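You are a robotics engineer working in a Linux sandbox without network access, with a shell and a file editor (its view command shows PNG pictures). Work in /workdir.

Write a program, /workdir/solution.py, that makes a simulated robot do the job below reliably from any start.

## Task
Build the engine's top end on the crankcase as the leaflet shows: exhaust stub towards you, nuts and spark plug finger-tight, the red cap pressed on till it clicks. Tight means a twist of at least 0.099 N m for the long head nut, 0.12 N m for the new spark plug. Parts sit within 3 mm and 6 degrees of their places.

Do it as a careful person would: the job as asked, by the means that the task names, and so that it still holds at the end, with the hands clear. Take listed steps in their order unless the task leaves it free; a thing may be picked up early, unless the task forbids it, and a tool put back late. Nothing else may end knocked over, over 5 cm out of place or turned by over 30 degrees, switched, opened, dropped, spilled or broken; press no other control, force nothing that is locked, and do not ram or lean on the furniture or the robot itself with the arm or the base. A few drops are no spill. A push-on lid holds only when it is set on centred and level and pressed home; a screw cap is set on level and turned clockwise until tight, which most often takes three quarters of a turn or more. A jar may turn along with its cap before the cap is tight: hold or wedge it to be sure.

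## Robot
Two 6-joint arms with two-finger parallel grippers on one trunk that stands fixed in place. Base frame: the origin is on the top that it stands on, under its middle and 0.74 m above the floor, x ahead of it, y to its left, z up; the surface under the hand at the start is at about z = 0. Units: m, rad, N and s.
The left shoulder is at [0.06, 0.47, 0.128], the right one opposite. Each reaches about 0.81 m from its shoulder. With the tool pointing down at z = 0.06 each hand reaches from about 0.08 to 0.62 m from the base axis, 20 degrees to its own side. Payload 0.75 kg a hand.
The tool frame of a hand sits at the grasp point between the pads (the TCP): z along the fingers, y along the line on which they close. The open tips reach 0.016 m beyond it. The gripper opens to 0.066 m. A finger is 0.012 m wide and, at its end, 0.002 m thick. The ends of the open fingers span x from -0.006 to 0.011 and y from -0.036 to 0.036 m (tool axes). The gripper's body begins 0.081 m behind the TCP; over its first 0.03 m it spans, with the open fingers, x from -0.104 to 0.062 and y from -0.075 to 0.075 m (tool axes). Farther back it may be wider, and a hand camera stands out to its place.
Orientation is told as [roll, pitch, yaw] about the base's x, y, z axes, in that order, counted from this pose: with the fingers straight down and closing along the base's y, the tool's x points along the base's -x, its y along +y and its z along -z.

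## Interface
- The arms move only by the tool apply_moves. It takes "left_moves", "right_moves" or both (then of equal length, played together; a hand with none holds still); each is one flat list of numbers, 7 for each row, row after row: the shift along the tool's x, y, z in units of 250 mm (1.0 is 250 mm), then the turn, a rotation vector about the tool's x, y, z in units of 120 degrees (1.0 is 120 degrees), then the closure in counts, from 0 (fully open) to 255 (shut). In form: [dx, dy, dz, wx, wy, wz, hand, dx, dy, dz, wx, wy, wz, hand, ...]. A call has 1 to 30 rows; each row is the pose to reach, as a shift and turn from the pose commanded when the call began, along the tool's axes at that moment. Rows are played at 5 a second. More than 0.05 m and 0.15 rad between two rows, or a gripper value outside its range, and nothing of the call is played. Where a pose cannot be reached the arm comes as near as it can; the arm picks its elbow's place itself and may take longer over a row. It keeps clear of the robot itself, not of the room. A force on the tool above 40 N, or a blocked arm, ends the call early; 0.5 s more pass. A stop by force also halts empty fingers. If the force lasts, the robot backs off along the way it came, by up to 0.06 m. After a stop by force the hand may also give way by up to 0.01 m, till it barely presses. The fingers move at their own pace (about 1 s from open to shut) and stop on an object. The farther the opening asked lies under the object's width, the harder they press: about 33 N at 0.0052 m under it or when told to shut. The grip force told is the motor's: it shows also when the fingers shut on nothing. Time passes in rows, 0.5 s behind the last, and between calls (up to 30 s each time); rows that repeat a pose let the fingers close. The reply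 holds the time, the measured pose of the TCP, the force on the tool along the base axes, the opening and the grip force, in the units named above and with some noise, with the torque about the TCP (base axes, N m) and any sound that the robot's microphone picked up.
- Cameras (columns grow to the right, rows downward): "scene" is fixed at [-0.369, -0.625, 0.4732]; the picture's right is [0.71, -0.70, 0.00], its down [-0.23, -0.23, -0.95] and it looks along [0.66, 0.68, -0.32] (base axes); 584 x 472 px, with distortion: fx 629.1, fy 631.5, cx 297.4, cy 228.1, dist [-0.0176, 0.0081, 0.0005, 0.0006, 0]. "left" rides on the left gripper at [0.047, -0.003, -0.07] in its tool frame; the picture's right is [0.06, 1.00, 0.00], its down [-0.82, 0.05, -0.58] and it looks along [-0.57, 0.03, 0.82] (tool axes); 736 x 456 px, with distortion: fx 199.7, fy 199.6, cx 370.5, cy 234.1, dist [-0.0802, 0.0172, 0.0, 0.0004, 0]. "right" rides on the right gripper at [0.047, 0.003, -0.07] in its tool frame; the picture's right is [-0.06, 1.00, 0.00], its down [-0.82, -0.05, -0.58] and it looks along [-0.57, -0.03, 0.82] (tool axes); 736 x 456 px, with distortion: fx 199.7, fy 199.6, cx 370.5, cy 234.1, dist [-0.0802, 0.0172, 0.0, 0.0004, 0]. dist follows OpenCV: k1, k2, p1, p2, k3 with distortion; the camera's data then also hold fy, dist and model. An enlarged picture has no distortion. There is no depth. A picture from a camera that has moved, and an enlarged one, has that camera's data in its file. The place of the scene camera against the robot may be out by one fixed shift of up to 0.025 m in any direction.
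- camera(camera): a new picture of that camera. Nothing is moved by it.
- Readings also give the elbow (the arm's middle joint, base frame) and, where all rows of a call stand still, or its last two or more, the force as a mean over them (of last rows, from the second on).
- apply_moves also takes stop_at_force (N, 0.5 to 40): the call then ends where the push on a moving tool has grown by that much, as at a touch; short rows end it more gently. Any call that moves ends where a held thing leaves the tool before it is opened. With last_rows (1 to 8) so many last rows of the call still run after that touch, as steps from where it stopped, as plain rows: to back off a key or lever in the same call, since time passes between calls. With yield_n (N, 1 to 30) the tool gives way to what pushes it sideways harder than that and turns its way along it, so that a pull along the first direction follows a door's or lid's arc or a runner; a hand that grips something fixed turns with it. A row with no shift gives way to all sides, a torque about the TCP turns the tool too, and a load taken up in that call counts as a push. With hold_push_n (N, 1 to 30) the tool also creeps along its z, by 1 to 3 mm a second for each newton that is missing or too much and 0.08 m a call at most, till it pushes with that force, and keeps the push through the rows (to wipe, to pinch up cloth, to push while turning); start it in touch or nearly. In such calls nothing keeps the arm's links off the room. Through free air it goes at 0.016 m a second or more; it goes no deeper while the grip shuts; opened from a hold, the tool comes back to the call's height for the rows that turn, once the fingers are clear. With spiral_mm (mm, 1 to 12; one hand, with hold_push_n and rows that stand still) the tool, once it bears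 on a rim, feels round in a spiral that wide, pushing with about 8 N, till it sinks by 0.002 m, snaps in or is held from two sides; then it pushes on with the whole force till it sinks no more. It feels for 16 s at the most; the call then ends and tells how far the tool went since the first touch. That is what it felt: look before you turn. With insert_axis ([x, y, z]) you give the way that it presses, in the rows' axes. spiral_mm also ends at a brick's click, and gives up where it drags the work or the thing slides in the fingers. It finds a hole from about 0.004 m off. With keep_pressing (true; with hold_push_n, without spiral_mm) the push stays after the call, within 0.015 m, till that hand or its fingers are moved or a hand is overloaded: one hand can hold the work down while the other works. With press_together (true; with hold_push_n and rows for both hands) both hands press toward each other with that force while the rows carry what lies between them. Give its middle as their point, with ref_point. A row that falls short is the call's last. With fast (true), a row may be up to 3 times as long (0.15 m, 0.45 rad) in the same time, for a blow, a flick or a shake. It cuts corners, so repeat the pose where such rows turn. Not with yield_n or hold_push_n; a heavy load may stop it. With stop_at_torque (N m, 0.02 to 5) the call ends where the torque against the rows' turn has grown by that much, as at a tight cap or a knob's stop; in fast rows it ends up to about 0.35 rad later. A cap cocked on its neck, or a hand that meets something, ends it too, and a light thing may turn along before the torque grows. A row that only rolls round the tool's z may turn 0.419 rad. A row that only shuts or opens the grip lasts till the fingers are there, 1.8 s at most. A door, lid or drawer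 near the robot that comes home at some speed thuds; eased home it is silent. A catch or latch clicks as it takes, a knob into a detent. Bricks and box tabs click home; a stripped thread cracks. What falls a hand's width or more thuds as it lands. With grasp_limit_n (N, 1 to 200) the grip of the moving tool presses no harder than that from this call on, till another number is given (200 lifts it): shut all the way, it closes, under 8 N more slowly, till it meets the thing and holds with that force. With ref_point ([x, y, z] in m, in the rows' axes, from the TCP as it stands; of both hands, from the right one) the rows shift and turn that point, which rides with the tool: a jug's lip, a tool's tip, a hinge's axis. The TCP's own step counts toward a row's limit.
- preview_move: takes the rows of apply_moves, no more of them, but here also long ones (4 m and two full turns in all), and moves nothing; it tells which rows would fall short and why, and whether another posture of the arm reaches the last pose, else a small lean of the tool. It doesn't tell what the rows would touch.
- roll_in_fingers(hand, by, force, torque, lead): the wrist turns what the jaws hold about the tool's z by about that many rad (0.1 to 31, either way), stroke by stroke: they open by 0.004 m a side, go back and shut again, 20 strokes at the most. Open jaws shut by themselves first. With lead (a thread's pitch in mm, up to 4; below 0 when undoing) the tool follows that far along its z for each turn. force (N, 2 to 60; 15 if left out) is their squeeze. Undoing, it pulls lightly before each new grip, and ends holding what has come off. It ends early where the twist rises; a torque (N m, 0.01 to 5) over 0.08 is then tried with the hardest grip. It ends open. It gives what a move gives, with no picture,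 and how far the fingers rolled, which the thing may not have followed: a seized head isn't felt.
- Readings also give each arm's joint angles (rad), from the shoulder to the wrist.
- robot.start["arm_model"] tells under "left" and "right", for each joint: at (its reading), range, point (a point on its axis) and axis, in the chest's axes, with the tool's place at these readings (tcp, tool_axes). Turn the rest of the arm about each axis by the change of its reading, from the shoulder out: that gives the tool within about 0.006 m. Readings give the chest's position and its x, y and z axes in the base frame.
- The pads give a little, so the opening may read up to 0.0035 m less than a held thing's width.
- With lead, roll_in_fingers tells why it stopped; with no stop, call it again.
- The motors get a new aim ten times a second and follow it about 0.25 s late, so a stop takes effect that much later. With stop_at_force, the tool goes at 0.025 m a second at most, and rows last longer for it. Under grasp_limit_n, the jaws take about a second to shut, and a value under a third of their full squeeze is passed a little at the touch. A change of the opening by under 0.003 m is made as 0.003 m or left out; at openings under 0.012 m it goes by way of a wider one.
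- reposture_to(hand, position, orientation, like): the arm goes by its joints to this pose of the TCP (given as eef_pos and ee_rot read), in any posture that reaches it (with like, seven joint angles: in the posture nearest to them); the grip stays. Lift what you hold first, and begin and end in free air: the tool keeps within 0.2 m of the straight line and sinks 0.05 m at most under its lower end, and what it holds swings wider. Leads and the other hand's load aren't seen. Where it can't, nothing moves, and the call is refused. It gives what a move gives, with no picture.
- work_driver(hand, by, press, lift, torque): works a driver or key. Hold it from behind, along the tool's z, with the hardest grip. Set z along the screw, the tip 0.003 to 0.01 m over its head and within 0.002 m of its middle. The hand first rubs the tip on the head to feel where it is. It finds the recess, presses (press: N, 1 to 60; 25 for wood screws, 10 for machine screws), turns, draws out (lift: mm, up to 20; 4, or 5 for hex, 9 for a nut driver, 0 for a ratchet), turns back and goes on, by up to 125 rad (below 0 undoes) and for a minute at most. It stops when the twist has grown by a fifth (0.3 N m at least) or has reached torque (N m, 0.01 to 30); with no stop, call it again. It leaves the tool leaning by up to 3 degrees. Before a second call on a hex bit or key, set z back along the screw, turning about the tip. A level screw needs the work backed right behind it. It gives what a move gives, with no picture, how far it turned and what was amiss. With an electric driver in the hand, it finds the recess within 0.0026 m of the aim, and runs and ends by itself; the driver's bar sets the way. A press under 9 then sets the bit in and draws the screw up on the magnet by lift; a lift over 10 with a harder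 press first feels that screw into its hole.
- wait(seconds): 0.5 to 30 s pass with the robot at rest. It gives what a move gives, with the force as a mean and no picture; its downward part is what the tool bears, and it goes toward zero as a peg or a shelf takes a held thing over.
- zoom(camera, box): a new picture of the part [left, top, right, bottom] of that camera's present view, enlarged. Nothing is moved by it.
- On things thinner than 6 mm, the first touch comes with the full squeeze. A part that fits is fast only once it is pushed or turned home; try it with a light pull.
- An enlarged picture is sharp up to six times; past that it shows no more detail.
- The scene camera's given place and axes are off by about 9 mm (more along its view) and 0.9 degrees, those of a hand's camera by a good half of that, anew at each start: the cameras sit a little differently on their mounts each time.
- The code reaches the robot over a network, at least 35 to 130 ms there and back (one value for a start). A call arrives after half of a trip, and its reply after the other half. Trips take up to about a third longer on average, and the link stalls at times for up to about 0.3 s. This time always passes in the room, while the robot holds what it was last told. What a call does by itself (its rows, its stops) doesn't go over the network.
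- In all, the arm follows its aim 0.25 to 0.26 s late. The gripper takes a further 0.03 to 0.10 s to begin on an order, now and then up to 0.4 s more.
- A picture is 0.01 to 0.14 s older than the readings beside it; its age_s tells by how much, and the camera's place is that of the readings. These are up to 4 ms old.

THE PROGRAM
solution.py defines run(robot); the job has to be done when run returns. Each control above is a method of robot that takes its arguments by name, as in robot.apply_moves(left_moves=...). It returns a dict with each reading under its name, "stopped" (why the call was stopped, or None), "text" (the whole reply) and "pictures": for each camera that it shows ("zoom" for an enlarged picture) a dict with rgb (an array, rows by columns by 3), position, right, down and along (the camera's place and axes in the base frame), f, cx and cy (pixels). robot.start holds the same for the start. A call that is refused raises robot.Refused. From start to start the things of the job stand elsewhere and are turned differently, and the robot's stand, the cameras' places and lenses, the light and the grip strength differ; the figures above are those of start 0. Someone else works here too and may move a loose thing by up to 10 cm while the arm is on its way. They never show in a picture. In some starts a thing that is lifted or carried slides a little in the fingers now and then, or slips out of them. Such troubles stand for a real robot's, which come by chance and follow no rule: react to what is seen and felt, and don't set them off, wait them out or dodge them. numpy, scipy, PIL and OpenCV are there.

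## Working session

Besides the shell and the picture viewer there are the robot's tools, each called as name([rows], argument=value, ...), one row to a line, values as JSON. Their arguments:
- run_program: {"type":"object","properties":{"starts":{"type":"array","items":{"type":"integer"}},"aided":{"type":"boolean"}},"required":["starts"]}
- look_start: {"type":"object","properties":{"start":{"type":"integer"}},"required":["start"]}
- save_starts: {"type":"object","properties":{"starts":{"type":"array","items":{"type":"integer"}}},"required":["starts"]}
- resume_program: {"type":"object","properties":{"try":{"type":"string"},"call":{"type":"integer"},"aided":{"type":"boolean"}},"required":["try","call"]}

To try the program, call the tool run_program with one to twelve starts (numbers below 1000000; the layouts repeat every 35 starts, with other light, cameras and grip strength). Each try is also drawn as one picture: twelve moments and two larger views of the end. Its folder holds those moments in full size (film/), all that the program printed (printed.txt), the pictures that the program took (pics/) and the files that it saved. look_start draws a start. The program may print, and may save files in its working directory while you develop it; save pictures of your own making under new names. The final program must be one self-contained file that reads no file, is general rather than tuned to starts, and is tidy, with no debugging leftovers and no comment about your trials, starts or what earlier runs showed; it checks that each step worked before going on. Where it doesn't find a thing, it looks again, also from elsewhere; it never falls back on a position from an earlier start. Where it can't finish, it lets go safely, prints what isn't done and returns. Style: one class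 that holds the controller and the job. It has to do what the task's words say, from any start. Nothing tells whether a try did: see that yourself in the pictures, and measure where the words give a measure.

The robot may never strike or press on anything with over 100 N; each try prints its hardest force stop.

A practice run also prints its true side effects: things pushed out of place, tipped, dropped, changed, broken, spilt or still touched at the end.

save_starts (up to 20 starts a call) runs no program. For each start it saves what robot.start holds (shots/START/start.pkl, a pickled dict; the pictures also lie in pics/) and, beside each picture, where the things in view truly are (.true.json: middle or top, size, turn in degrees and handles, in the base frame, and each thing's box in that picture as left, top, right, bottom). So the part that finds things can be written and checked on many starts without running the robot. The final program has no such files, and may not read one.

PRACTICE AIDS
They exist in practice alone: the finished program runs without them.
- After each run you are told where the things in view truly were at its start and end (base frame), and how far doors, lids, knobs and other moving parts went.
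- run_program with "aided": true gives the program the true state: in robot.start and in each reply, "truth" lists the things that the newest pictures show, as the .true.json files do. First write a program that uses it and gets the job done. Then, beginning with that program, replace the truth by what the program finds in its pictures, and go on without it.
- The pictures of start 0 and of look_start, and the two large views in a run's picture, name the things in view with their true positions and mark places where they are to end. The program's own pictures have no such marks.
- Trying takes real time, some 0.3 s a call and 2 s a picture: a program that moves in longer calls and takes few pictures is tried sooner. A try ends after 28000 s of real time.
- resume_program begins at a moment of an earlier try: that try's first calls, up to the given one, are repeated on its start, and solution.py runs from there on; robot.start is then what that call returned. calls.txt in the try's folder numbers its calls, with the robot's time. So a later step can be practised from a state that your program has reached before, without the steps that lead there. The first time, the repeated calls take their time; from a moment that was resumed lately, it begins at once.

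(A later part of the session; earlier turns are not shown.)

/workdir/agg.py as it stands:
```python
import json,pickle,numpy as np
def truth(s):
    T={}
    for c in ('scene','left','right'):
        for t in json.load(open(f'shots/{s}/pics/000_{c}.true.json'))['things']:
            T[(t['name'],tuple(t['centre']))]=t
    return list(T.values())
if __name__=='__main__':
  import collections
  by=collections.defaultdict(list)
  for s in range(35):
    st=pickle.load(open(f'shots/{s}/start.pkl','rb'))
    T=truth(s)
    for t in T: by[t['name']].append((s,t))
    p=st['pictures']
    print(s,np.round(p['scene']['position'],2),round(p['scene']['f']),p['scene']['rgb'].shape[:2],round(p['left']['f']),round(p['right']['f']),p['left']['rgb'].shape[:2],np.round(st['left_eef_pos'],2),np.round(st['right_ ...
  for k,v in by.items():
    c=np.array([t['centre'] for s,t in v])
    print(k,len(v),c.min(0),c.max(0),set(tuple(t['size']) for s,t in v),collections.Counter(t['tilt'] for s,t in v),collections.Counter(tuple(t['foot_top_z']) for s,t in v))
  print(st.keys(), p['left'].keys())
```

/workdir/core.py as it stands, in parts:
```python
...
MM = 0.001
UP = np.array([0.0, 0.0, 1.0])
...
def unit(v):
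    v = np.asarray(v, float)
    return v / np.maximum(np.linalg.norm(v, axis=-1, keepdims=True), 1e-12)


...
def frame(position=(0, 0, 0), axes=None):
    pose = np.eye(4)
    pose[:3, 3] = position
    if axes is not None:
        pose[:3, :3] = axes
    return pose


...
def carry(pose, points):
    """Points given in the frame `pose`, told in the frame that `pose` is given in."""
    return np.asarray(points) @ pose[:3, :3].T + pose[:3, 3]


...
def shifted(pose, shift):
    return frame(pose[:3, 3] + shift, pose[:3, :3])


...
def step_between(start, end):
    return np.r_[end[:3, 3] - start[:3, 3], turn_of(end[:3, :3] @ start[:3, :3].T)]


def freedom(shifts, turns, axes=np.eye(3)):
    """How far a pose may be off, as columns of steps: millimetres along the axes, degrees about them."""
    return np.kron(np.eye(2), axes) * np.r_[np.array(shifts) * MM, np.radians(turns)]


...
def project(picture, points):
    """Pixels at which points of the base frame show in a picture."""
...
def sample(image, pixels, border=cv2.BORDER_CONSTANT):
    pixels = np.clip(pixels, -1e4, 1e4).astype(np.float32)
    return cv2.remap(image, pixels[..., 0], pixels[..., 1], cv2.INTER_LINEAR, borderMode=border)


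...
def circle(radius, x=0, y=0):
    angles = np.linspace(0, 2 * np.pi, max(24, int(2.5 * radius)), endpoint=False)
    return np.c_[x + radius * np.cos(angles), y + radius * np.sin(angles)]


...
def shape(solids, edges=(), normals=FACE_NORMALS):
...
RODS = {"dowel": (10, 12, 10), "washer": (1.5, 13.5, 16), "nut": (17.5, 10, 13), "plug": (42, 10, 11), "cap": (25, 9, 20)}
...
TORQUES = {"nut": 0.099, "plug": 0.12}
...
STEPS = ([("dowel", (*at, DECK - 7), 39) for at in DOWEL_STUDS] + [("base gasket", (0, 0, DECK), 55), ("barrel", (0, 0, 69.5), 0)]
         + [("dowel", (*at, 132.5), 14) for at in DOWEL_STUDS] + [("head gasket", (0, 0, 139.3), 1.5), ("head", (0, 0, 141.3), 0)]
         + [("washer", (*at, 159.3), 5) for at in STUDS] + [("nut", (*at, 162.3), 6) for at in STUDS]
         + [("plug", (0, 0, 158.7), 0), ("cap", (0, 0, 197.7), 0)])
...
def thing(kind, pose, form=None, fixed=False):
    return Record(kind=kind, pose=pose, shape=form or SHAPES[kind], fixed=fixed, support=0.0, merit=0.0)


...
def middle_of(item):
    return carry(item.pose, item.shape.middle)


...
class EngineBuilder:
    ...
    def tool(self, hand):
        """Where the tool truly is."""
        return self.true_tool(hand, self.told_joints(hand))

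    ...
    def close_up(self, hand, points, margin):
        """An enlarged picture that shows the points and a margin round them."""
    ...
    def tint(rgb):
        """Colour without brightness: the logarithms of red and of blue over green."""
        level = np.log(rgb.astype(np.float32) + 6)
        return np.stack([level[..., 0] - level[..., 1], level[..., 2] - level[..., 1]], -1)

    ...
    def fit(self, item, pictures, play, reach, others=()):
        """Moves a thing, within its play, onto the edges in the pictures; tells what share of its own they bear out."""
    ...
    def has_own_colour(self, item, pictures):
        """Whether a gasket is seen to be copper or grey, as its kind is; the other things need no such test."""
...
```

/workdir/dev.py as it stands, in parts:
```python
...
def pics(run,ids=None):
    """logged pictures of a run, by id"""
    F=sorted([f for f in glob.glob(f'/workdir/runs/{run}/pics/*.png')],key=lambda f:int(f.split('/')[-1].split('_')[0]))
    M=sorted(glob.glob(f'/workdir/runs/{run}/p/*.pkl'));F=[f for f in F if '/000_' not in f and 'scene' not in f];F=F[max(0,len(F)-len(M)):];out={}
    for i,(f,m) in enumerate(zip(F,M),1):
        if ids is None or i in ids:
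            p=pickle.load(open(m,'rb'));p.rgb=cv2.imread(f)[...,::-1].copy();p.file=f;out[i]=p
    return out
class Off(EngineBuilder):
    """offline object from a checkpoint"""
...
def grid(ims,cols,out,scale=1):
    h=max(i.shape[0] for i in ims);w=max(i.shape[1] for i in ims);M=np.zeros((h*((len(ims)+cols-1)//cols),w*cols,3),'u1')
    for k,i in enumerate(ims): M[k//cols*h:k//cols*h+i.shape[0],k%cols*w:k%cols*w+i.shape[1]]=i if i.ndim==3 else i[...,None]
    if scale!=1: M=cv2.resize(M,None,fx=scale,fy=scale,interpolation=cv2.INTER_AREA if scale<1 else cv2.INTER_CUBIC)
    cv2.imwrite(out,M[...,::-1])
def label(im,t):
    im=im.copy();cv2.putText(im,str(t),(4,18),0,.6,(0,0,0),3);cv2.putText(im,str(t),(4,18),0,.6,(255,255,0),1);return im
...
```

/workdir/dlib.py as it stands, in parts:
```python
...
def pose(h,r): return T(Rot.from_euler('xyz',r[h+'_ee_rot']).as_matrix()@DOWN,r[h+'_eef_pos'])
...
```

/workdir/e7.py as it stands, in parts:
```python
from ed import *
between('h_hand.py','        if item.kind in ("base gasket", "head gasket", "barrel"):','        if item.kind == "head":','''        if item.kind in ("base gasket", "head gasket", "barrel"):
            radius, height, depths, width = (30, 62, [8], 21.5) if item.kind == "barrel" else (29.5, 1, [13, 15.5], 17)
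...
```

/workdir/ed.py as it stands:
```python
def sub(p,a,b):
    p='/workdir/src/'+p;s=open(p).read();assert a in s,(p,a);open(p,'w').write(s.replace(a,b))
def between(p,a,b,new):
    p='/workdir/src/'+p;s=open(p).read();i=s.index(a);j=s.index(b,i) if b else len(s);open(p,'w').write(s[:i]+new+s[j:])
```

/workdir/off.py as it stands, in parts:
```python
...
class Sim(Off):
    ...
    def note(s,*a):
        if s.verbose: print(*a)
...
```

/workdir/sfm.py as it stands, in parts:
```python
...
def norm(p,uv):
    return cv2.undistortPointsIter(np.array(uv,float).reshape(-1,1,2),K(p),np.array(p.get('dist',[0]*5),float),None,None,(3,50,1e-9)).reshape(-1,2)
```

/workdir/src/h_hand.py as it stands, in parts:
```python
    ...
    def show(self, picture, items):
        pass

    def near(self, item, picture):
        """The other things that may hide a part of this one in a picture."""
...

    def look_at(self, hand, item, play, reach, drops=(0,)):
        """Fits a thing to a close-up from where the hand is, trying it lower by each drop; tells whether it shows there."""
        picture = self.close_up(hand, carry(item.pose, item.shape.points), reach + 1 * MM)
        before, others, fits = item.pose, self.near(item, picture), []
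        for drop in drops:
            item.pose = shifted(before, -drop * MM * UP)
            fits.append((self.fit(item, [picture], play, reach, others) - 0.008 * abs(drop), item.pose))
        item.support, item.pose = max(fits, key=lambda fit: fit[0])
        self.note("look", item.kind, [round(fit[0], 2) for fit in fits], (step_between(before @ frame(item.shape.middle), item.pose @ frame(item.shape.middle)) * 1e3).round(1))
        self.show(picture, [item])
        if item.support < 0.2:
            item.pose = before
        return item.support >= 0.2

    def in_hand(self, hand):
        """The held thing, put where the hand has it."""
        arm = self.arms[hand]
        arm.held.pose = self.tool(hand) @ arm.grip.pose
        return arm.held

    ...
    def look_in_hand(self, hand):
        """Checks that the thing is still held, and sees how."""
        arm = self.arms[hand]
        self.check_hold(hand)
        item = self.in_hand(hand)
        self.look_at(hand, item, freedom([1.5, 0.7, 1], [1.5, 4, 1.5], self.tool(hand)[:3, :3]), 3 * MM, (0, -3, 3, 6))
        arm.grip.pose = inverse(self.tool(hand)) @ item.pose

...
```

```bash
cd /workdir; cat src/i_job.py; cat ed.py; cat fin.py
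```

```text
    # ---- getting the parts onto the engine ----

    def lookout(self, hand, pose):
        """Joint readings in the free air near a pose from which the engine shows best past the hand and its load."""
        arm, top, options = self.arms[hand], self.top_end(), []
        for aside in [np.zeros(2), *circle(0.04)[::3], *circle(0.07)[::3]]:
            path = self.shaft(hand, shifted(pose, [*aside, 0]), self.opening(hand), arm.grip, least=-np.inf)
            if path:
                view = self.view(hand, path[-1])
                tool = self.true_tool(hand, path[-1])
                view.fingers = fingers_of(tool, arm.width)
                shown = len(self.visible_edges(top, view, [thing(arm.held.kind, tool @ arm.grip.pose)], 4 * MM)[0])
                options.append((min(shown / 200, 1) - 4 * np.linalg.norm(aside) + 2 * min(path[-1][2] - EASY_ELBOW, 0), path[-1]))
        if not options:
            raise Trouble(f"the {hand} arm does not get over the engine")
        return max(options, key=lambda option: option[0])[1]

    def line_up(self, hand, goal, entry):
        """Brings the held part just over where it meets the engine; tells the tool's pose for each height of the part."""
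        arm = self.arms[hand]

        def tool_for(height):
            pose = engine @ frame([*goal[:2, 3], height], goal[:3, :3]) @ inverse(arm.grip.pose)
            return self.within_reach(hand, pose, arm.grip.pose[:3, 3])

        engine = self.engine.pose
        self.attempt(hand, tool_for(entry))
        self.travel(hand, self.lookout(hand, tool_for(entry + 3 * MM)))
        self.look_in_hand(hand)
        engine = self.sight_engine(hand, engine)
        self.descend(hand, tool_for(entry + 5 * MM))
        self.settle(hand, tool_for(entry + 3.5 * MM), arm.grip.pose[:3, 3], sideways=1 * MM, upwards=1.5 * MM, tries=3)
        self.look_in_hand(hand)
        if arm.held.kind not in LARGE:
            engine = self.sight_engine(hand, engine)
        return tool_for

    def lower(self, hand, pose):
        """Lowers the held part by a short way in one step of the joints; tells how far from the pose it stays."""
        foot = self.arms[hand].grip.pose[:3, 3]
        self.step_joints(hand, self.correction(hand, pose, foot, np.array([0.5, 0.5, 1, 12, 12, 12]) * MM)[1], False)
        self.check_hold(hand)
        miss = carry(self.tool(hand), foot) - carry(pose, foot)
        self.note("lowered", (miss * 1e3).round(1), self.reading[hand + "_ft_force"])
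        return miss

    def thread_on(self, hand, tool_for, entry):
        """Gets the held part past a height at which it meets the engine, trying round about where it bears on something."""
        arm = self.arms[hand]
        enough = FITTINGS[arm.held.kind].enough
        for k in range(9):
            aside = np.array([np.cos(2.4 * k), np.sin(2.4 * k), 0]) * 0.9 * MM * np.sqrt(k)
            if k or self.in_hand(hand).pose[2, 3] > entry + 0.01:
                self.glide(hand, shifted(tool_for(entry + 7 * MM), aside))
            if k in (3, 6):
                self.look_in_hand(hand)
            if self.settle(hand, shifted(tool_for(entry + 2.7 * MM), aside), arm.grip.pose[:3, 3]) < 5:
                for depth in enough + np.array([3, 7]) * MM:
                    miss = self.lower(hand, shifted(tool_for(entry - depth), aside))
                    if depth - miss[2] > enough and np.linalg.norm(miss[:2]) < 5 * MM:
                        return
        raise Trouble(f"the {arm.held.kind} does not go on")

    def put_on(self, step):
        """Fetches a step's part and leaves it on the engine; tells the hand, which is still round it."""
        fitting, height = FITTINGS[step.kind], step.seat[2] + step.clear
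        goals = turned_about(self.engine.pose @ frame([*step.seat[:2], height]), fitting.alike)
        hand, goal = self.fetch(step.kind, goals, fitting.tilts, fitting.entries[0] + 3 * MM - height)
        arm = self.arms[hand]
        if step.kind == "plug":
            goal = goal @ frame(axes=about_z(self.joints_for(hand, goal @ inverse(arm.grip.pose))[5] + STROKE - 0.2))
        goal = inverse(self.engine.pose) @ goal
        tool_for = self.line_up(hand, goal, fitting.entries[0])
        for entry in fitting.entries:
            self.thread_on(hand, tool_for, entry)
        self.heard = ""
        if step.kind == "plug":
            self.twist(hand, self.tool(hand), STROKE)
        elif not step.clear:
            for force in (6, 14, 20, 26, 32) if step.kind == "cap" else (4,):
                if not self.has_clicked():
                    self.press(hand, tool_for(height), arm.grip.pose[:3, 3], force)
        elif self.in_hand(hand).pose[2, 3] > height + 3 * MM:
            self.follow(hand, self.line_to(hand, tool_for(height)))
        self.check_hold(hand)
        step.part = self.let_go(hand)
        step.part.fixed = True
        if step.kind in TORQUES:
            step.part.pose = levelled(step.part.pose)
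        else:
            step.part.pose = self.engine.pose @ frame(step.seat, goal[:3, :3])
        return hand

    # ---- pressing parts home ----

    def has_clicked(self):
        return "snap" in self.heard or "click" in self.heard

    def height_over_seat(self, hand, part, engine):
        """How far a part is seen above its seat, given where this arm sees the engine; None where it does not show."""
        seat = engine @ inverse(self.engine.pose) @ part.pose
        seen = thing(part.kind, shifted(seat, 1 * MM * UP))
        self.forget(part)
        found = self.look_at(hand, seen, freedom([0.7, 0.7, 3], [1, 1, 6 if part.kind in TORQUES else 0.3]), 4 * MM, (0, -5))
        found = found and seen.support > (0.35 if part.kind in RODS else 0.25)
        self.things.append(part)
        self.note("over seat", part.kind, found, round((middle_of(seen) - carry(seat, part.shape.middle))[2] * 1e3, 1))
        return (middle_of(seen) - carry(seat, part.shape.middle))[2] if found else None

    def check_seat(self, hand, step):
        """How far a step's part stands above its seat; the step is undone where two looks do not show it there."""
        for look in range(2):
            if look or hand is None:
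                hand = self.hover_over(middle_of(step.part)[:2] - [0.05, 0])
            height = self.height_over_seat(hand, step.part, self.sight_engine(hand, self.engine.pose))
            if height is not None:
                return height
        self.forget(step.part)
        self.fallen, step.part = step.part, None
        raise Trouble(f"the {step.kind} is not in its place on the engine")

    def pressing_pose(self, part):
        """The arm and the pose with which the fingertips best bear on a part, the point that bears, and the way down to it."""
        opening, top = PRESSINGS[part.kind][0] * MM, part.shape.edges[:, 2].max()
        options = []
        for tilt in (-38,) if part.pose[2, 3] < PISTON_TOP * MM and part.kind == "dowel" else (0, -15, 15, -28, -38, -50):
            tip = np.array([3.5 - 4 * np.sign(tilt), 0, 16]) * MM
            for azimuth in BEARINGS[::6 if part.kind == "barrel" else 1]:
                pose = part.pose @ frame(top * UP, about_z(azimuth) @ about_y(np.radians(tilt)) @ POINT_DOWN) @ frame(-tip)
                options += [(self.strain(hand, shifted(pose, -MM * UP), opening + 5 * MM, [part], 0.012) + abs(tilt) / 30, hand, pose, tip)
                            for hand in SIDE]
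        for cost, hand, pose, tip in sorted(options, key=lambda option: option[0]):
            path = cost < np.inf and self.shaft(hand, shifted(pose, 10 * MM * UP), opening + 10 * MM, skip=[part])
            if path:
                self.note("press home", part.kind, hand, round(cost, 1), round(pose[2, 2], 2))
                return hand, pose, tip, path[::-1]
        raise Trouble(f"no arm gets at the {part.kind} to press it home")

    def press_home(self, part):
        """Presses a part home with the fingertips, harder each time, till it is felt and seen or heard to be there."""
        opening, forces = PRESSINGS[part.kind][0] * MM, PRESSINGS[part.kind][1]
        hand, pose, tip, path = self.pressing_pose(part)
        self.attempt(hand, pose)
        self.set_opening(hand, opening + 10 * MM)
        self.travel(hand, path[0])
        engine = self.sight_engine(hand, self.engine.pose)
        pose = engine @ inverse(self.engine.pose) @ pose
        self.glide(hand, shifted(pose, 12 * MM * UP))
        for force in forces:
            self.settle(hand, shifted(pose, 10 * MM * UP), tip)
            self.set_opening(hand, opening)
            short = self.press(hand, pose, tip, force)
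            self.relax(hand)
            self.set_opening(hand, opening + 10 * MM)
            self.glide(hand, shifted(pose, 12 * MM * UP))
            height = self.height_over_seat(hand, part, engine)
            felt, seen = abs(short) < 2.2 * MM, height is not None and height < 1.8 * MM
            if self.has_clicked() if part.kind == "cap" else (felt and seen or force == forces[-1] and (felt or seen)):
                return self.rise(hand)
        raise Trouble(f"the {part.kind} does not go home")

    # ---- screwing ----

    def twist(self, hand, pose, roll):
        """Turns the wrist to a roll while bearing down lightly at a pose; tells whether a rising torque stopped it."""
        aim = self.aim_for(hand, self.joints_for(hand, shifted(pose, -1.5 * MM * UP)), 0)
        aim[5] = roll
        stopped = self.play(hand, self.rows_along(hand, [aim]), stop_at_torque=0.1)
        self.note("twist", round(roll - self.told_joints(hand)[5], 2), round(self.opening(hand) * 1e3, 1),
                  (step_between(pose, self.tool(hand))[:3] * 1e3).round(1), self.reading[hand + "_wrist_torque"][2], self.told_joints(hand)[[2, 4]].round(2))
        return bool(stopped) or abs(self.reading[hand + "_wrist_torque"][2]) > 0.15

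    def see_hexagon(self, hand, part):
        """Sees between the open fingers how high a nut or plug stands on its thread and how it is turned."""
        picture = self.close_up(hand, carry(part.pose, part.shape.points), 6 * MM)
        rivals = [thing(part.kind, shifted(pose, rise * MM * UP)) for rise in (0, -2.5, 2.5) for pose in turned_about(part.pose, 24)[:4]]
        for k, rival in enumerate(rivals):
            rival.support = self.fit(rival, [picture], freedom([1, 1, 1.5], [0, 0, 6]), 3 * MM, self.near(part, picture)) - 0.02 * (k > 0)
        best = max(rivals, key=lambda rival: rival.support)
        self.note("hexagon", round(best.support, 2), rivals.index(best) if best is rivals[0] else "*", (carry(inverse(self.engine.pose), best.pose[:3, 3]) * 1e3).round(1),
                  round(step_between(part.pose, best.pose)[5], 2))
        self.show(picture, [best])
        if best.support > 0.3:
            part.pose = best.pose
        return best.support > 0.3

    def take_hold(self, hand, step, ahead, roll):
        """Closes the fingers on two flats of a part on its thread, with the wrist at a roll or just past it; tells the pose."""
        part = step.part
        station, depth, _ = HEXAGONS[part.kind]
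        height = max(part.pose[2, 3] - 1 * MM * (1 + 2 * (part.kind == "nut")), self.engine.pose[2, 3] + step.seat[2] + 2 * MM * (part.kind == "nut"))
        level = frame([*part.pose[:2, 3], height + (station + depth) * MM], part.pose[:3, :3])
        poses = [pose @ frame(axes=POINT_DOWN) @ frame([-ahead, 0, 0]) for pose in turned_about(level, 6)]
        pose = min(poses, key=lambda pose: (self.joints_for(hand, pose)[5] - roll) % (2 * np.pi))
        pose = self.within_reach(hand, pose, [0, 0, depth * MM])
        self.anchor(hand, self.aim_for(hand, self.joints_for(hand, pose), 0))
        self.settle(hand, pose, [0, 0, depth * MM], sideways=0.6 * MM, tries=5)
        self.set_opening(hand, 0)
        return pose

    def open_round(self, hand, part):
        self.relax(hand)
        self.set_opening(hand, (HEXAGONS[part.kind][2] + 10) * MM)

    def stroke(self, hand, step, way=1):
        """Turns a part on its thread as far as the wrist goes; tells whether it came up against something."""
        pose = self.take_hold(hand, step, 0.0, -STROKE - 0.1 if way > 0 else STROKE - 1)
        grip = inverse(self.tool(hand)) @ step.part.pose
        stopped = self.twist(hand, pose, way * STROKE)
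        step.part.pose = frame(step.part.pose[:3, 3] - way * 0.8 * MM * UP * (not stopped), levelled(self.tool(hand) @ grip)[:3, :3])
        self.open_round(hand, step.part)
        return stopped

    def tighten(self, hand, step):
        """Turns a part on in small steps till the wrist feels its torque beyond the joint's own friction; tells whether it did."""
        middle = frame([3 * MM, 0, 0])
        pose = self.take_hold(hand, step, middle[0, 3], min(self.told_joints(hand)[5], 1.2) - 0.5)
        torques, tight = [], False
        for angle in np.arange(0.04, 0.8, 0.04):
            goal = pose @ middle @ frame(axes=about_z(angle)) @ inverse(middle)
            self.play(hand, [self.aim_for(hand, self.joints_for(hand, goal), 0)] * 3)
            torques.append(self.reading[hand + "_wrist_torque"][2])
            tight = len(torques) > 2 and np.mean(torques[-3:]) > TORQUES[step.kind] + WRIST_FRICTION + 0.04 - 0.08 * angle
            if tight:
                break
        self.note("tighten", tight, torques, round(self.opening(hand) * 1e3, 1), self.heard)
        self.open_round(hand, step.part)
        return tight

    def screw_down(self, hand, step):
        """Turns a nut or plug that sits on its thread down to its seat and tight."""
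        part = step.part
        if hand is None:
            option = self.plan(part, [part.pose], FITTINGS[part.kind].tilts)
            if option is None:
                raise Trouble(f"no arm gets at the {part.kind} to turn it")
            hand = option.hand
            self.set_opening(hand, option.grasp.opening)
            self.descend(hand, shifted(part.pose @ option.grasp.pose, 2 * MM * UP))
        resisting, unseen = False, 0
        for count in range(18):
            unseen = 0 if self.see_hexagon(hand, part) else unseen + 1
            if unseen == 2:
                self.rise(hand)
                self.check_seat(hand, step)
                raise Trouble(f"the {part.kind} does not show between the fingers")
            if resisting or count > 10:
                if self.tighten(hand, step):
                    self.see_hexagon(hand, part)
                    if part.pose[2, 3] - self.engine.pose[2, 3] - step.seat[2] < 3.2 * MM:
                        return self.rise(hand)
                    self.stroke(hand, step, -1)
                self.see_hexagon(hand, part)
            resisting = self.stroke(hand, step)
        raise Trouble(f"the {part.kind} does not get tight")

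    # ---- the job ----

    def make_fast(self, hand, step):
        """Sees to it that a part on the engine is home; the hand is the one still round it, or None."""
        if step.kind in TORQUES:
            return self.screw_down(hand, step)
        if hand is not None:
            self.rise(hand)
        if step.kind == "dowel" and hand is not None:
            return self.press_home(step.part)
        height = self.check_seat(hand, step)
        if step.kind == "head gasket" and height > 2.5 * MM:
            step.part.pose, step.part.fixed, step.part = shifted(step.part.pose, height * UP), False, None
            raise Trouble("the head gasket hangs on a dowel")
        if not self.has_clicked() if step.kind == "cap" else step.kind in PRESSINGS and height > 1.8 * MM:
            self.press_home(step.part)

    def follow_up_slip(self, step):
        """Sees whether a part that slipped has come to lie in its place; otherwise everything is looked over anew."""
        part, self.slipped = self.slipped, None
        seats = turned_about(self.engine.pose @ frame(step.seat), FITTINGS[step.kind].alike)
        seat = min(seats, key=lambda seat: np.linalg.norm(step_between(seat, part.pose)[3:]))
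        if part.kind == step.kind and np.linalg.norm((part.pose - seat)[:2, 3]) < 0.012:
            step.part = thing(step.kind, shifted(seat, 5 * MM * UP * (step.kind in TORQUES)), fixed=True)
            self.things.append(step.part)
        else:
            self.fallen = part
            self.take_stock()

    def recover(self):
        """Gets both hands empty and into free air."""
        for hand, arm in self.arms.items():
            self.relax(hand)
            if not self.holds(hand):
                if arm.held is not None:
                    self.slipped = self.in_hand(hand)
                arm.held = arm.grip = None
                if arm.closure == 255:
                    self.set_opening(hand, self.opening(hand) + 10 * MM)
            self.rise(hand)
        for hand, arm in self.arms.items():
            if arm.held is not None:
                self.put_back(hand)

    def persist(self, action, *arguments):
        """Tries an action up to eight times, clearing the hands between tries."""
        self.failed = []
        for attempt in range(8):
            try:
                self.trying = []
                if attempt:
                    self.recover()
                return action(*arguments)
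            except (Trouble, self.robot.Refused) as trouble:
                self.note("TROUBLE", trouble)
                self.failed += self.trying
                if attempt == 7:
                    raise

    def get_ready(self):
        """Calibrates the arms and finds everything."""
        survey = self.survey()
        self.calibrate(survey)
        self.find_fixtures(survey)
        for hand in SIDE:
            self.relax(hand)
        close = self.inspect_bench()
        self.adjust_errors(survey + close, *self.match_patches(survey + close, 5), 0.0016)
        self.find_fixtures(survey + close)
        self.take_stock(close)

    def do_step(self, step):
        if self.slipped is not None:
            self.follow_up_slip(step)
        if step.kind == "barrel" and step.part is None and self.fallen is None:
            self.clear_corners()
        self.make_fast(self.put_on(step) if step.part is None else None, step)

    def withdraw(self):
        self.recover()
        for hand in SIDE:
            self.park(hand)

    def build(self):
        """Does the leaflet's steps in their order, and ends with the hands clear."""
        steps = [Record(kind=kind, seat=np.array(seat) * MM, clear=clear * MM, part=None) for kind, seat, clear in STEPS]
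        try:
            self.persist(self.get_ready)
            while steps:
                self.note("==== STEP", len(STEPS) - len(steps), steps[0].kind)
                self.persist(self.do_step, steps[0])
                steps.pop(0)
        except (Trouble, self.robot.Refused) as trouble:
            print(f"Stopped: {trouble}. Not done: {', '.join(step.kind for step in steps)}.")
        try:
            self.persist(self.withdraw)
        except (Trouble, self.robot.Refused) as trouble:
            print(f"The hands could not be drawn back: {trouble}.")


def run(robot):
    EngineBuilder(robot).build()
def sub(p,a,b):
    p='/workdir/src/'+p;s=open(p).read();assert a in s,(p,a);open(p,'w').write(s.replace(a,b))
def between(p,a,b,new):
    p='/workdir/src/'+p;s=open(p).read();i=s.index(a);j=s.index(b,i) if b else len(s);open(p,'w').write(s[:i]+new+s[j:])
"""offline finder test: fin.py part(0|1) or fin.py L5 L7"""
from dev import *
import agg,sys
N={'dowel':'hollow dowel','nut':'long head nut','plug':'new spark plug','cap':'red plug cap','washer':'thick washer','barrel':'black cylinder barrel','head':'finned cylinder head','base gasket':'grey base gasket','head gasket':'copper head gasket'}
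RUNS={}
for f in sorted(glob.glob('/workdir/runs/*/state_ready.pkl')):
    r=f.split('/')[-2];RUNS.setdefault(int(r.split('start')[1])%35,r)
for s in (1,2,4,5,8,12,14,22,23,26,29,33): RUNS.setdefault(s,f'021_start{s}')
def load(L,run=None):
    run=run or RUNS[L]
    if run.startswith('021'):
        b,P=inspected(L);b.things=[t for t in b.things if t.kind in('mast','arm base','leaflet','crankcase')]
        for t in b.things: t.fixed=True
    else:
        b=Off(run,'ready');P=list(pics(run,range(31,49)).values())
        for p in P: p.pose=b.true_camera(p.hand,p.joints);p.fingers=fingers_of(b.true_tool(p.hand,p.joints),.066)
        b.things=[t for t in b.things if t.fixed]
    for t in b.things:
        if t.kind in SHAPES: t.shape=SHAPES[t.kind]
    b.fallen=b.slipped=None;b.doubts=[];b.failed=[];b.spares=[];b.dice=np.random.default_rng(0);b.note=lambda *a:None
    return b,P
def judge(b,L):
    T=agg.truth(L);miss=[];false=[]
    for k,n in N.items():
        F=[t for t in b.things if t.kind==k];S=[t for t in b.spares if t.kind==k];TT=[t['centre'] for t in T if t['name']==n]
        near=lambda t,c:np.linalg.norm(middle_of(t)[:2]-c[:2])<.018
        for c in TT:
            if not any(near(f,c) for f in F): miss.append((k,c,[(i,round(f.merit,2)) for i,f in enumerate(S) if near(f,c)]))
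        false+=[(k,*middle_of(f)[:2].round(3),round(f.merit,2)) for f in F if not any(near(f,c) for c in TT)]
    return miss,false
if __name__=='__main__':
    for L in (sorted(RUNS)[int(sys.argv[1])::2] if sys.argv[1] in '01' else [int(a[1:]) for a in sys.argv[1:]]):
        b,P=load(L);t0=time.process_time();b.take_stock(P);miss,false=judge(b,L);pickle.dump(b.things,open(f'/workdir/v/world{L}.pkl','wb'))
        print(L,RUNS[L],round(time.process_time()-t0),*(['MISS',miss] if miss else []),*(['FALSE',false] if false else []),flush=True)
```

```bash
cd /workdir; cat > e1.py <<'EOF'
from ed import *
# A
between('h_hand.py','    def look_at(self','    def in_hand(self','''    def look_at(self, hand, item, play, reach, drops=(0,), doubt=0.008):
        """Fits a thing to a close-up from where the hand is, trying it lower by each drop; tells the picture if it shows there."""
        picture = self.close_up(hand, carry(item.pose, item.shape.points), reach + 1 * MM)
        before, others, fits = item.pose, self.near(item, picture), []
        for drop in drops:
            item.pose = shifted(before, -drop * MM * UP)
            fits.append((self.fit(item, [picture], play, reach, others) - doubt * abs(drop), item.pose))
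        item.support, item.pose = max(fits, key=lambda fit: fit[0])
        self.note("look", item.kind, [round(fit[0], 2) for fit in fits], (step_between(before @ frame(item.shape.middle), item.pose @ frame(item.shape.middle)) * 1e3).round(1))
        self.show(picture, [item])
        if item.support < 0.2:
            item.pose = before
            return None
        return picture

''')
sub('h_hand.py','''        self.look_at(hand, item, freedom([1.5, 0.7, 1], [1.5, 4, 1.5], self.tool(hand)[:3, :3]), 3 * MM, (0, -3, 3, 6))
''','''        axes = self.tool(hand)[:3, :3]
        if item.kind in RODS:
            level = unit(np.cross(UP, axes[:, 1]))
            play = freedom([0.35, 0.7, 1.5], [1.5, 4, 1.5], np.c_[level, axes[:, 1], np.cross(level, axes[:, 1])])
            self.look_at(hand, item, play, 3 * MM, (0, -3, 3, 6), 0.03)
        else:
            self.look_at(hand, item, freedom([1.5, 0.7, 1], [1.5, 4, 1.5], axes), 3 * MM, (0, -3, 3, 6))
''')
# B
sub('i_job.py','''                    if depth - miss[2] > enough and np.linalg.norm(miss[:2]) < 5 * MM:''','''                    if miss[2] < min(depth - enough, 5.5 * MM) and np.linalg.norm(miss[:2]) < 5 * MM:''')
sub('i_job.py','''        found = self.look_at(hand, seen, freedom([0.7, 0.7, 3], [1, 1, 6 if part.kind in TORQUES else 0.3]), 4 * MM, (0, -5))
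        found = found and seen.support > (0.35 if part.kind in RODS else 0.25)
''','''        picture = self.look_at(hand, seen, freedom([0.7, 0.7, 3], [1, 1, 6 if part.kind in TORQUES else 0.3]), 4 * MM, (0, -5))
        found = seen.support > (0.35 if part.kind in RODS else 0.25) and (part.kind != "washer" or self.has_own_colour(seen, [picture]))
''')
EOF
PYTHONPATH=. python e1.py; ./build.sh; cat an62.py; cat an65.py an66.py; cat an55.py; cat off.py an47.py
```

```text
import re,glob,collections,sys,numpy as np
R=collections.defaultdict(list);D=collections.defaultdict(list)
for f in sorted(glob.glob('runs/%s_start*/log.txt'%sys.argv[1])):
    S=f.split('start')[1].split('/')[0];kind=None;n=0
    for l in open(f):
        m=re.search(r'TRY (.*) t ',l)
        if m or 'END' in l:
            if kind and n: R[kind].append(n)
            kind=m and m.group(1);n=0
        if 'lowered' in l: n+=1
        m=re.search(r'look ([a-z ]+) \[([-\d., ]+)\] \[(.*)\]',l)
        if m and m.group(2).count(',')==3:
            s=np.array(eval(m.group(2)));d=np.array(m.group(3).split(),float)
            D[m.group(1)].append((S,l.split(']')[0][1:],s.argmax(),s.max()-s[0],np.hypot(*d[:2]),d[2],np.hypot(*d[3:5])))
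for k in R: print(k,R[k])
for k,v in D.items():
    a=np.array([x[2:] for x in v]);print(k,len(v),'median xy %.1f z %.1f'%(np.median(a[:,2]),np.median(a[:,3])),[(x[0],x[1].split()[1],round(float(x[3]),2),round(float(x[4]),1),float(x[5])) for x in v if abs(x[5])>1.2 or x[4]>1.3])
"""collect examine cases: (run, pic id, kind, upright, place, true?)"""
from dev import *
import re
cases=[]
for d in sorted(glob.glob('runs/031_start*')):
    run=d[5:];L=open(d+'/log.txt').read().split('\n')
    for i,l in enumerate(L):
        m=re.search(r'\[(\d+) p(\d+)\] examine (dowel|nut|washer|plug|cap) \[([-\d., ]+)\] (\w+) \[(.*)\]',l)
        if m:
            nxt=next((x for x in L[i+1:] if re.search('closed|examine|TROUBLE',x)),'');nx2=next((x for x in L[i+1:] if re.search('TROUBLE|examine|STEP',x)),'')
            cases.append((run,int(m.group(2)),m.group(3),m.group(5)=='True',np.array(m.group(6).split(),float),'closed' in nxt and 'missed' not in nx2,max(eval(m.group(4)+','))))
pickle.dump(cases,open('v/cases.pkl','wb'));print(len(cases),sum(c[5] for c in cases))
from dev import *
import collections
cases=pickle.load(open('v/cases.pkl','rb'));R=collections.defaultdict(list);B={}
for run,i,kind,up,c,ok,s in cases:
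    if kind not in('dowel','nut'): continue
    if run not in B: B[run]=Off(run,'ready')
    b=B[run];p=pics(run,[i])[i];uv=project(p,c);k=p.fx/np.linalg.norm(c-p.pose[:3,3])*MM
    y,x=np.mgrid[:p.rgb.shape[0],:p.rgb.shape[1]];r=np.hypot(x-uv[0],y-uv[1])/k
    lv=np.log(p.rgb.astype(float)+6);ins=r<4.5+(kind=='nut');ring=(r>9+6*(kind=='nut'))&(r<13+6*(kind=='nut'))
    if ins.sum()<10: continue
    t=b.tint(p.rgb[ins][None])[0]-b.arms[p.hand].bench_tint;dist=np.linalg.norm(t-STEEL_TINT,axis=1)
    R[kind,ok].append((run[9:],i,up,s,round(np.median(lv[ins].mean(-1))-np.median(lv[ring].mean(-1)),2),round(np.percentile(dist,30),2),round(np.median(dist),2)))
for k in sorted(R):
    v=R[k]
    if k[1]: print(k,len(v),'dark',np.percentile([x[4] for x in v],[0,10,50,90,100]),'d30',np.percentile([x[5] for x in v],[50,90,100]),'d50',np.percentile([x[6] for x in v],[50,90,100]),sorted(v,key=lambda x:-x[5])[:4])
    else: print(k,[x for x in v if x[3]>.24])
from off import *
import collections
cases=[(3,7,'head',.159,-.021),(7,12,'nut',.135,-.005),(9,15,'nut',.223,-.007),(13,14,'nut',.136,-.363),(22,13,'nut',.157,.046),(26,1,'dowel',.341,-.481),(33,15,'nut',.134,.045),(8,5,'dowel',.401,-.248),(8,16,'plug',.184,-.009),(10,14,'nut',.361,.02),(14,5,'dowel',.181,.087),(14,12,'nut',.148,.055),(14,17,'cap',.118,-.01)]
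ALL=[0,15,-15]+[s*t for s in(1,-1) for t in (35,55,75,90,105,125,145)]
for L,k,kind,x,y in cases:
  for upto in (k,2):
    b=Sim(L);it=min((t for t in b.things if t.kind==kind),key=lambda t:np.linalg.norm(middle_of(t)[:2]-[x,y]))
    for j in range(upto): b.seat(j,next((t for t in b.things if t.kind==STEPS[j][0] and not t.fixed and t is not it),None))
    R=[]
    for h in SIDE:
        for g in b.grasps_for(it,ALL if kind!='head' else SLANTS):
            T=it.pose@g.pose;q=b.reach(h,T) if T[2,2]<-.5 else None
            if q is None: continue
            keep=b.things;G=[]
            for o in keep:
                if o is it: continue
                b.things=[o];gg=b.gaps(h,q,g.opening);G.append((gg[1] if len(gg)>1 else 1,o.kind))
            b.things=keep;G.append((gg[0],'floor'));G.sort();R.append((round(G[0][0]*1e3,1),G[0][1],round(G[1][0]*1e3,1),G[1][1],G[0][0]>.0003 and bool(b.shaft(h,T,g.opening,skip=[it]))))
    R.sort(reverse=True);print(L,kind,upto,round(it.merit,2),it.pose[:3,2].round(2),len(R),sum(r[0]>.3 for r in R),sum(r[4] for r in R),R[:2])
"""offline planning world from the found layouts"""
from dev import *
import agg
class Sim(Off):
    verbose=False
    def __init__(s,layout):
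        super().__init__('024_start14','s6');s.failed=[];s.doubts=[];s.log=[];s.fallen=s.slipped=None
        for a in s.arms.values(): a.held=a.grip=None;a.errors=a.errors*0
        s.things=pickle.load(open(f'/workdir/v/world{layout}.pkl','rb'))
        for t in s.things:
            if t.kind in SHAPES: t.shape=SHAPES[t.kind]
        s.engine=[t for t in s.things if t.kind=='crankcase'][0]
    def note(s,*a):
        if s.verbose: print(*a)
    def opening(s,hand): return s.gap
    def locate(s,kind): return s.target
    def examine(s,item): s.log.append('clear %s %s'%(item.kind,middle_of(item)[:2].round(3)));return item
    def pick(s,item,o):
        item.pose=o.start;a=s.arms[o.hand];s.gap=o.grasp.width;s.forget(item)
        a.held,a.grip=item,thing(item.kind,inverse(o.grasp.pose));s.log.append((o.hand[0],round(o.cost,1)))
        try: s.route(o.hand,s.free_air_over(o.hand,o.start@o.grasp.pose)[-1],s.free_air_over(o.hand,o.goal@o.grasp.pose)[-1])
        except Trouble as e: s.log.append(str(e))
    def set_down(s,hand,goal):
        a=s.arms[hand];a.held.pose=goal;s.things.append(a.held);a.held=a.grip=None
    def seat(s,k,item=None):
        kind,seat,clear=STEPS[k]
        if item is None: item=next((t for t in s.things if t.kind==kind and not t.fixed),None)
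        if item is not None: s.forget(item)
        s.things.append(thing(kind,s.engine.pose@frame(np.array(seat)*MM),fixed=True))
    def trial(s,k,item):
        kind,seat,clear=STEPS[k];f=FITTINGS[kind];s.log=[];s.target=item;h=(seat[2]+clear)*MM;pose=item.pose
        if kind=='barrel': s.clear_corners()
        goals=turned_about(s.engine.pose@frame([seat[0]*MM,seat[1]*MM,h]),f.alike)
        try:
            hand,_=s.fetch(kind,goals,f.tilts,f.entries[0]+3*MM-h)
            s.arms[hand].held=s.arms[hand].grip=None;s.things.append(item)
        except Trouble as e: s.log.append('FAIL '+str(e))
        item.pose=pose
        return s.log
from off import *
import sys
for L in sorted(int(f[7:-4]) for f in glob.glob('v/world*.pkl'))[int(sys.argv[1])::2]:
    b=Sim(L);t0=time.time();out=[]
    for k in range(18):
        kind=STEPS[k][0];it=next((t for t in b.things if t.kind==kind and not t.fixed),None)
        if it is not None:
            log=b.trial(k,it)
            if any(isinstance(l,str) or l[1]>14 for l in log): out.append((k,kind,*middle_of(it)[:2].round(3),log))
        else: out.append((k,kind,'none'))
        b.seat(k,it)
    print(L,b.engine.pose[:2,3].round(3),round(time.time()-t0),out,flush=True)
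```

```bash
cd /workdir; cat > an70.py <<'EOF'
"""washer seat colours in run 031"""
from dev import *
import re
for d in sorted(glob.glob('runs/031_start*')):
    run=d[5:];L=open(d+'/log.txt').read().split('\n');out=[]
    try: b=Off(run,'ready')
    except Exception: continue
    k=-1
    for i,l in enumerate(L):
        m=re.search(r'==== STEP (\d+)',l)
        if m: k=int(m.group(1))
        m=re.search(r'\[(\d+) p(\d+)\] over seat washer (\w+) (.*)',l)
        if m:
            n=int(m.group(2));P=pics(run,[n-1,n]);p=P[n]
            top=thing('studs',b.engine.pose);b.fit(top,[P[n-1]],freedom([2,2,1],[.2,.2,.7]),4*MM)
            w=thing('washer',top.pose@frame(np.array(STEPS[k][1])*MM));s=b.fit(w,[p],freedom([.7,.7,3],[1,1,.3]),4*MM)
            r=[]
            for rad in (5.5,6.5):
                t=b.tint(sample(p.rgb,project(p,carry(w.pose,np.c_[circle(rad),np.full(24,3)]*MM))[None]))[0]-b.arms[p.hand].bench_tint
                r.append(round(float(np.median(t@[1,-1])),2))
            out.append((k,m.group(4),*r))
    print(run,out)
EOF
python an70.py
```

```text
031_start13 [(8, '1.0', 0.45, 0.44), (9, '-0.6', 0.45, 0.49), (10, '-0.0', 0.24, 0.23), (11, '0.2', 0.46, 0.43)]
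031_start15 [(8, '-0.3', 0.58, 0.59), (9, '-1.9', 0.17, 0.16), (10, '0.1', 0.73, 0.74), (11, '-1.6', 0.6, 0.6)]
031_start28 [(8, '0.7', 0.19, 0.26), (9, '0.2', 0.25, 0.39), (10, '0.2', 0.35, 0.33), (11, '-0.5', 0.56, 0.58)]
031_start30 [(8, '-0.6', 0.27, 0.22), (9, '-0.1', 0.22, 0.3), (10, '0.3', 0.74, 0.74), (11, '-0.4', 0.43, 0.56)]
031_start31 []
031_start32 [(8, '-0.3', 0.18, 0.29), (9, '-0.3', 0.33, 0.37), (10, '0.2', 0.36, 0.35), (11, '-2.4', 0.11, 0.1)]
031_start34 [(8, '0.8', 0.51, 0.55), (9, '-0.1', 0.55, 0.57), (10, '0.3', 0.37, 0.35), (11, '-0.1', 0.48, 0.54)]
031_start43 [(8, '0.2', 0.19, 0.22), (9, '-2.9', 0.1, 0.1), (10, '0.3', 0.25, 0.23), (11, '0.3', 0.47, 0.53)]
031_start54 []
031_start56 []
031_start59 []
031_start77 [(8, '-1.5', 0.13, 0.17), (9, '-2.5', 0.23, 0.19), (10, '-0.9', 0.15, 0.12), (11, '-1.5', 0.19, 0.2)]
```

```bash
cd /workdir; cat > an71.py <<'EOF'
from dev import *
import re
ims=[]
for d in sorted(glob.glob('runs/031_start*')):
    run=d[5:];L=open(d+'/log.txt').read().split('\n');out=[]
    try: b=Off(run,'ready')
    except Exception: continue
    k=-1
    for i,l in enumerate(L):
        m=re.search(r'==== STEP (\d+)',l)
        if m: k=int(m.group(1))
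        m=re.search(r'\[(\d+) p(\d+)\] over seat washer (\w+) (.*)',l)
        if m:
            n=int(m.group(2));P=pics(run,[n-1,n]);p=P[n]
            top=thing('studs',b.engine.pose);b.fit(top,[P[n-1]],freedom([2,2,1],[.2,.2,.7]),4*MM)
            w=thing('washer',top.pose@frame(np.array(STEPS[k][1])*MM))
            c=project(p,middle_of(w));h=16*MM*p.fx/np.linalg.norm(middle_of(w)-p.pose[:3,3]);s=80/h
            ims.append(label(cv2.warpAffine(p.rgb,np.array([[s,0,80-s*c[0]],[0,s,80-s*c[1]]]),(160,160)),'%s:%d %s'%(run[9:],k,m.group(4))))
grid(ims,8,'v/a.png')
EOF
python an71.py
```

```text
(no output)
```

View /workdir/v/a.png

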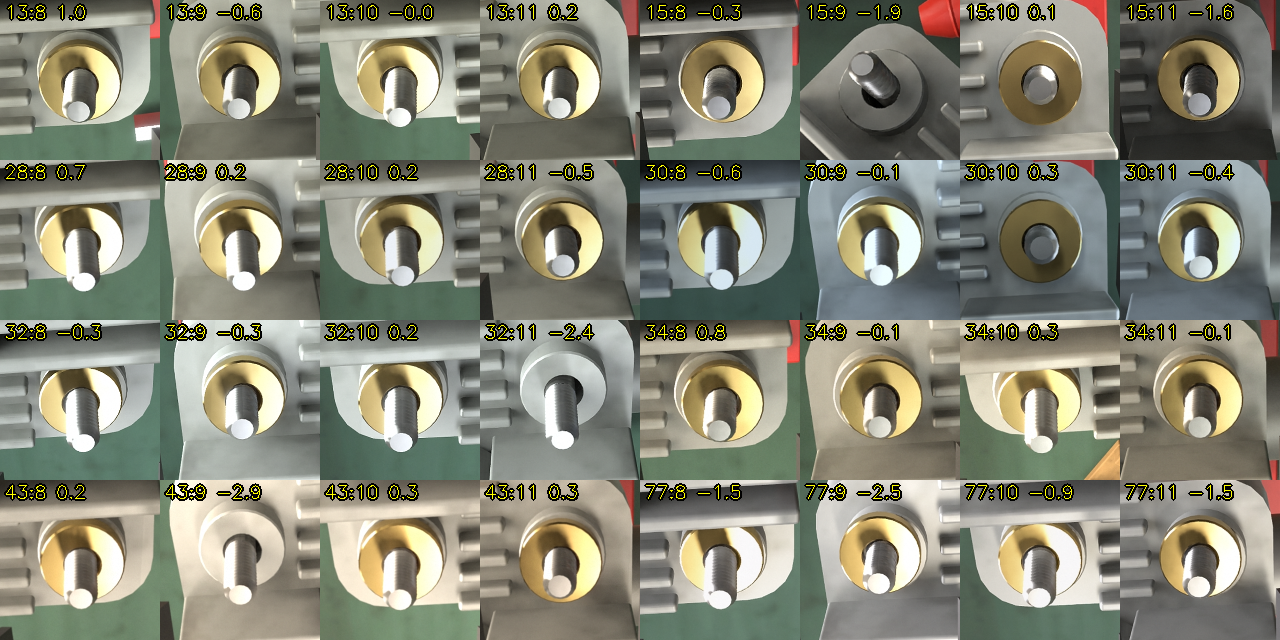

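```bash
cd /workdir; sed -i 's/np.median(t@\[1,-1\])/np.percentile(t@[1,-1],85)/' an70.py; python an70.py
```

```text
031_start13 [(8, '1.0', 0.65, 0.64), (9, '-0.6', 0.65, 0.65), (10, '-0.0', 0.64, 0.62), (11, '0.2', 0.67, 0.64)]
031_start15 [(8, '-0.3', 0.69, 0.67), (9, '-1.9', 0.18, 0.18), (10, '0.1', 0.74, 0.75), (11, '-1.6', 0.67, 0.68)]
031_start28 [(8, '0.7', 0.65, 0.57), (9, '0.2', 0.64, 0.6), (10, '0.2', 0.64, 0.63), (11, '-0.5', 0.68, 0.66)]
031_start30 [(8, '-0.6', 0.72, 0.71), (9, '-0.1', 0.71, 0.7), (10, '0.3', 0.76, 0.75), (11, '-0.4', 0.71, 0.73)]
031_start31 []
031_start32 [(8, '-0.3', 0.65, 0.63), (9, '-0.3', 0.65, 0.64), (10, '0.2', 0.65, 0.62), (11, '-2.4', 0.11, 0.11)]
031_start34 [(8, '0.8', 0.64, 0.63), (9, '-0.1', 0.65, 0.63), (10, '0.3', 0.63, 0.6), (11, '-0.1', 0.63, 0.63)]
031_start43 [(8, '0.2', 0.7, 0.66), (9, '-2.9', 0.1, 0.11), (10, '0.3', 0.67, 0.66), (11, '0.3', 0.71, 0.71)]
031_start54 []
031_start56 []
031_start59 []
031_start77 [(8, '-1.5', 0.72, 0.56), (9, '-2.5', 0.73, 0.72), (10, '-0.9', 0.69, 0.67), (11, '-1.5', 0.73, 0.73)]
```

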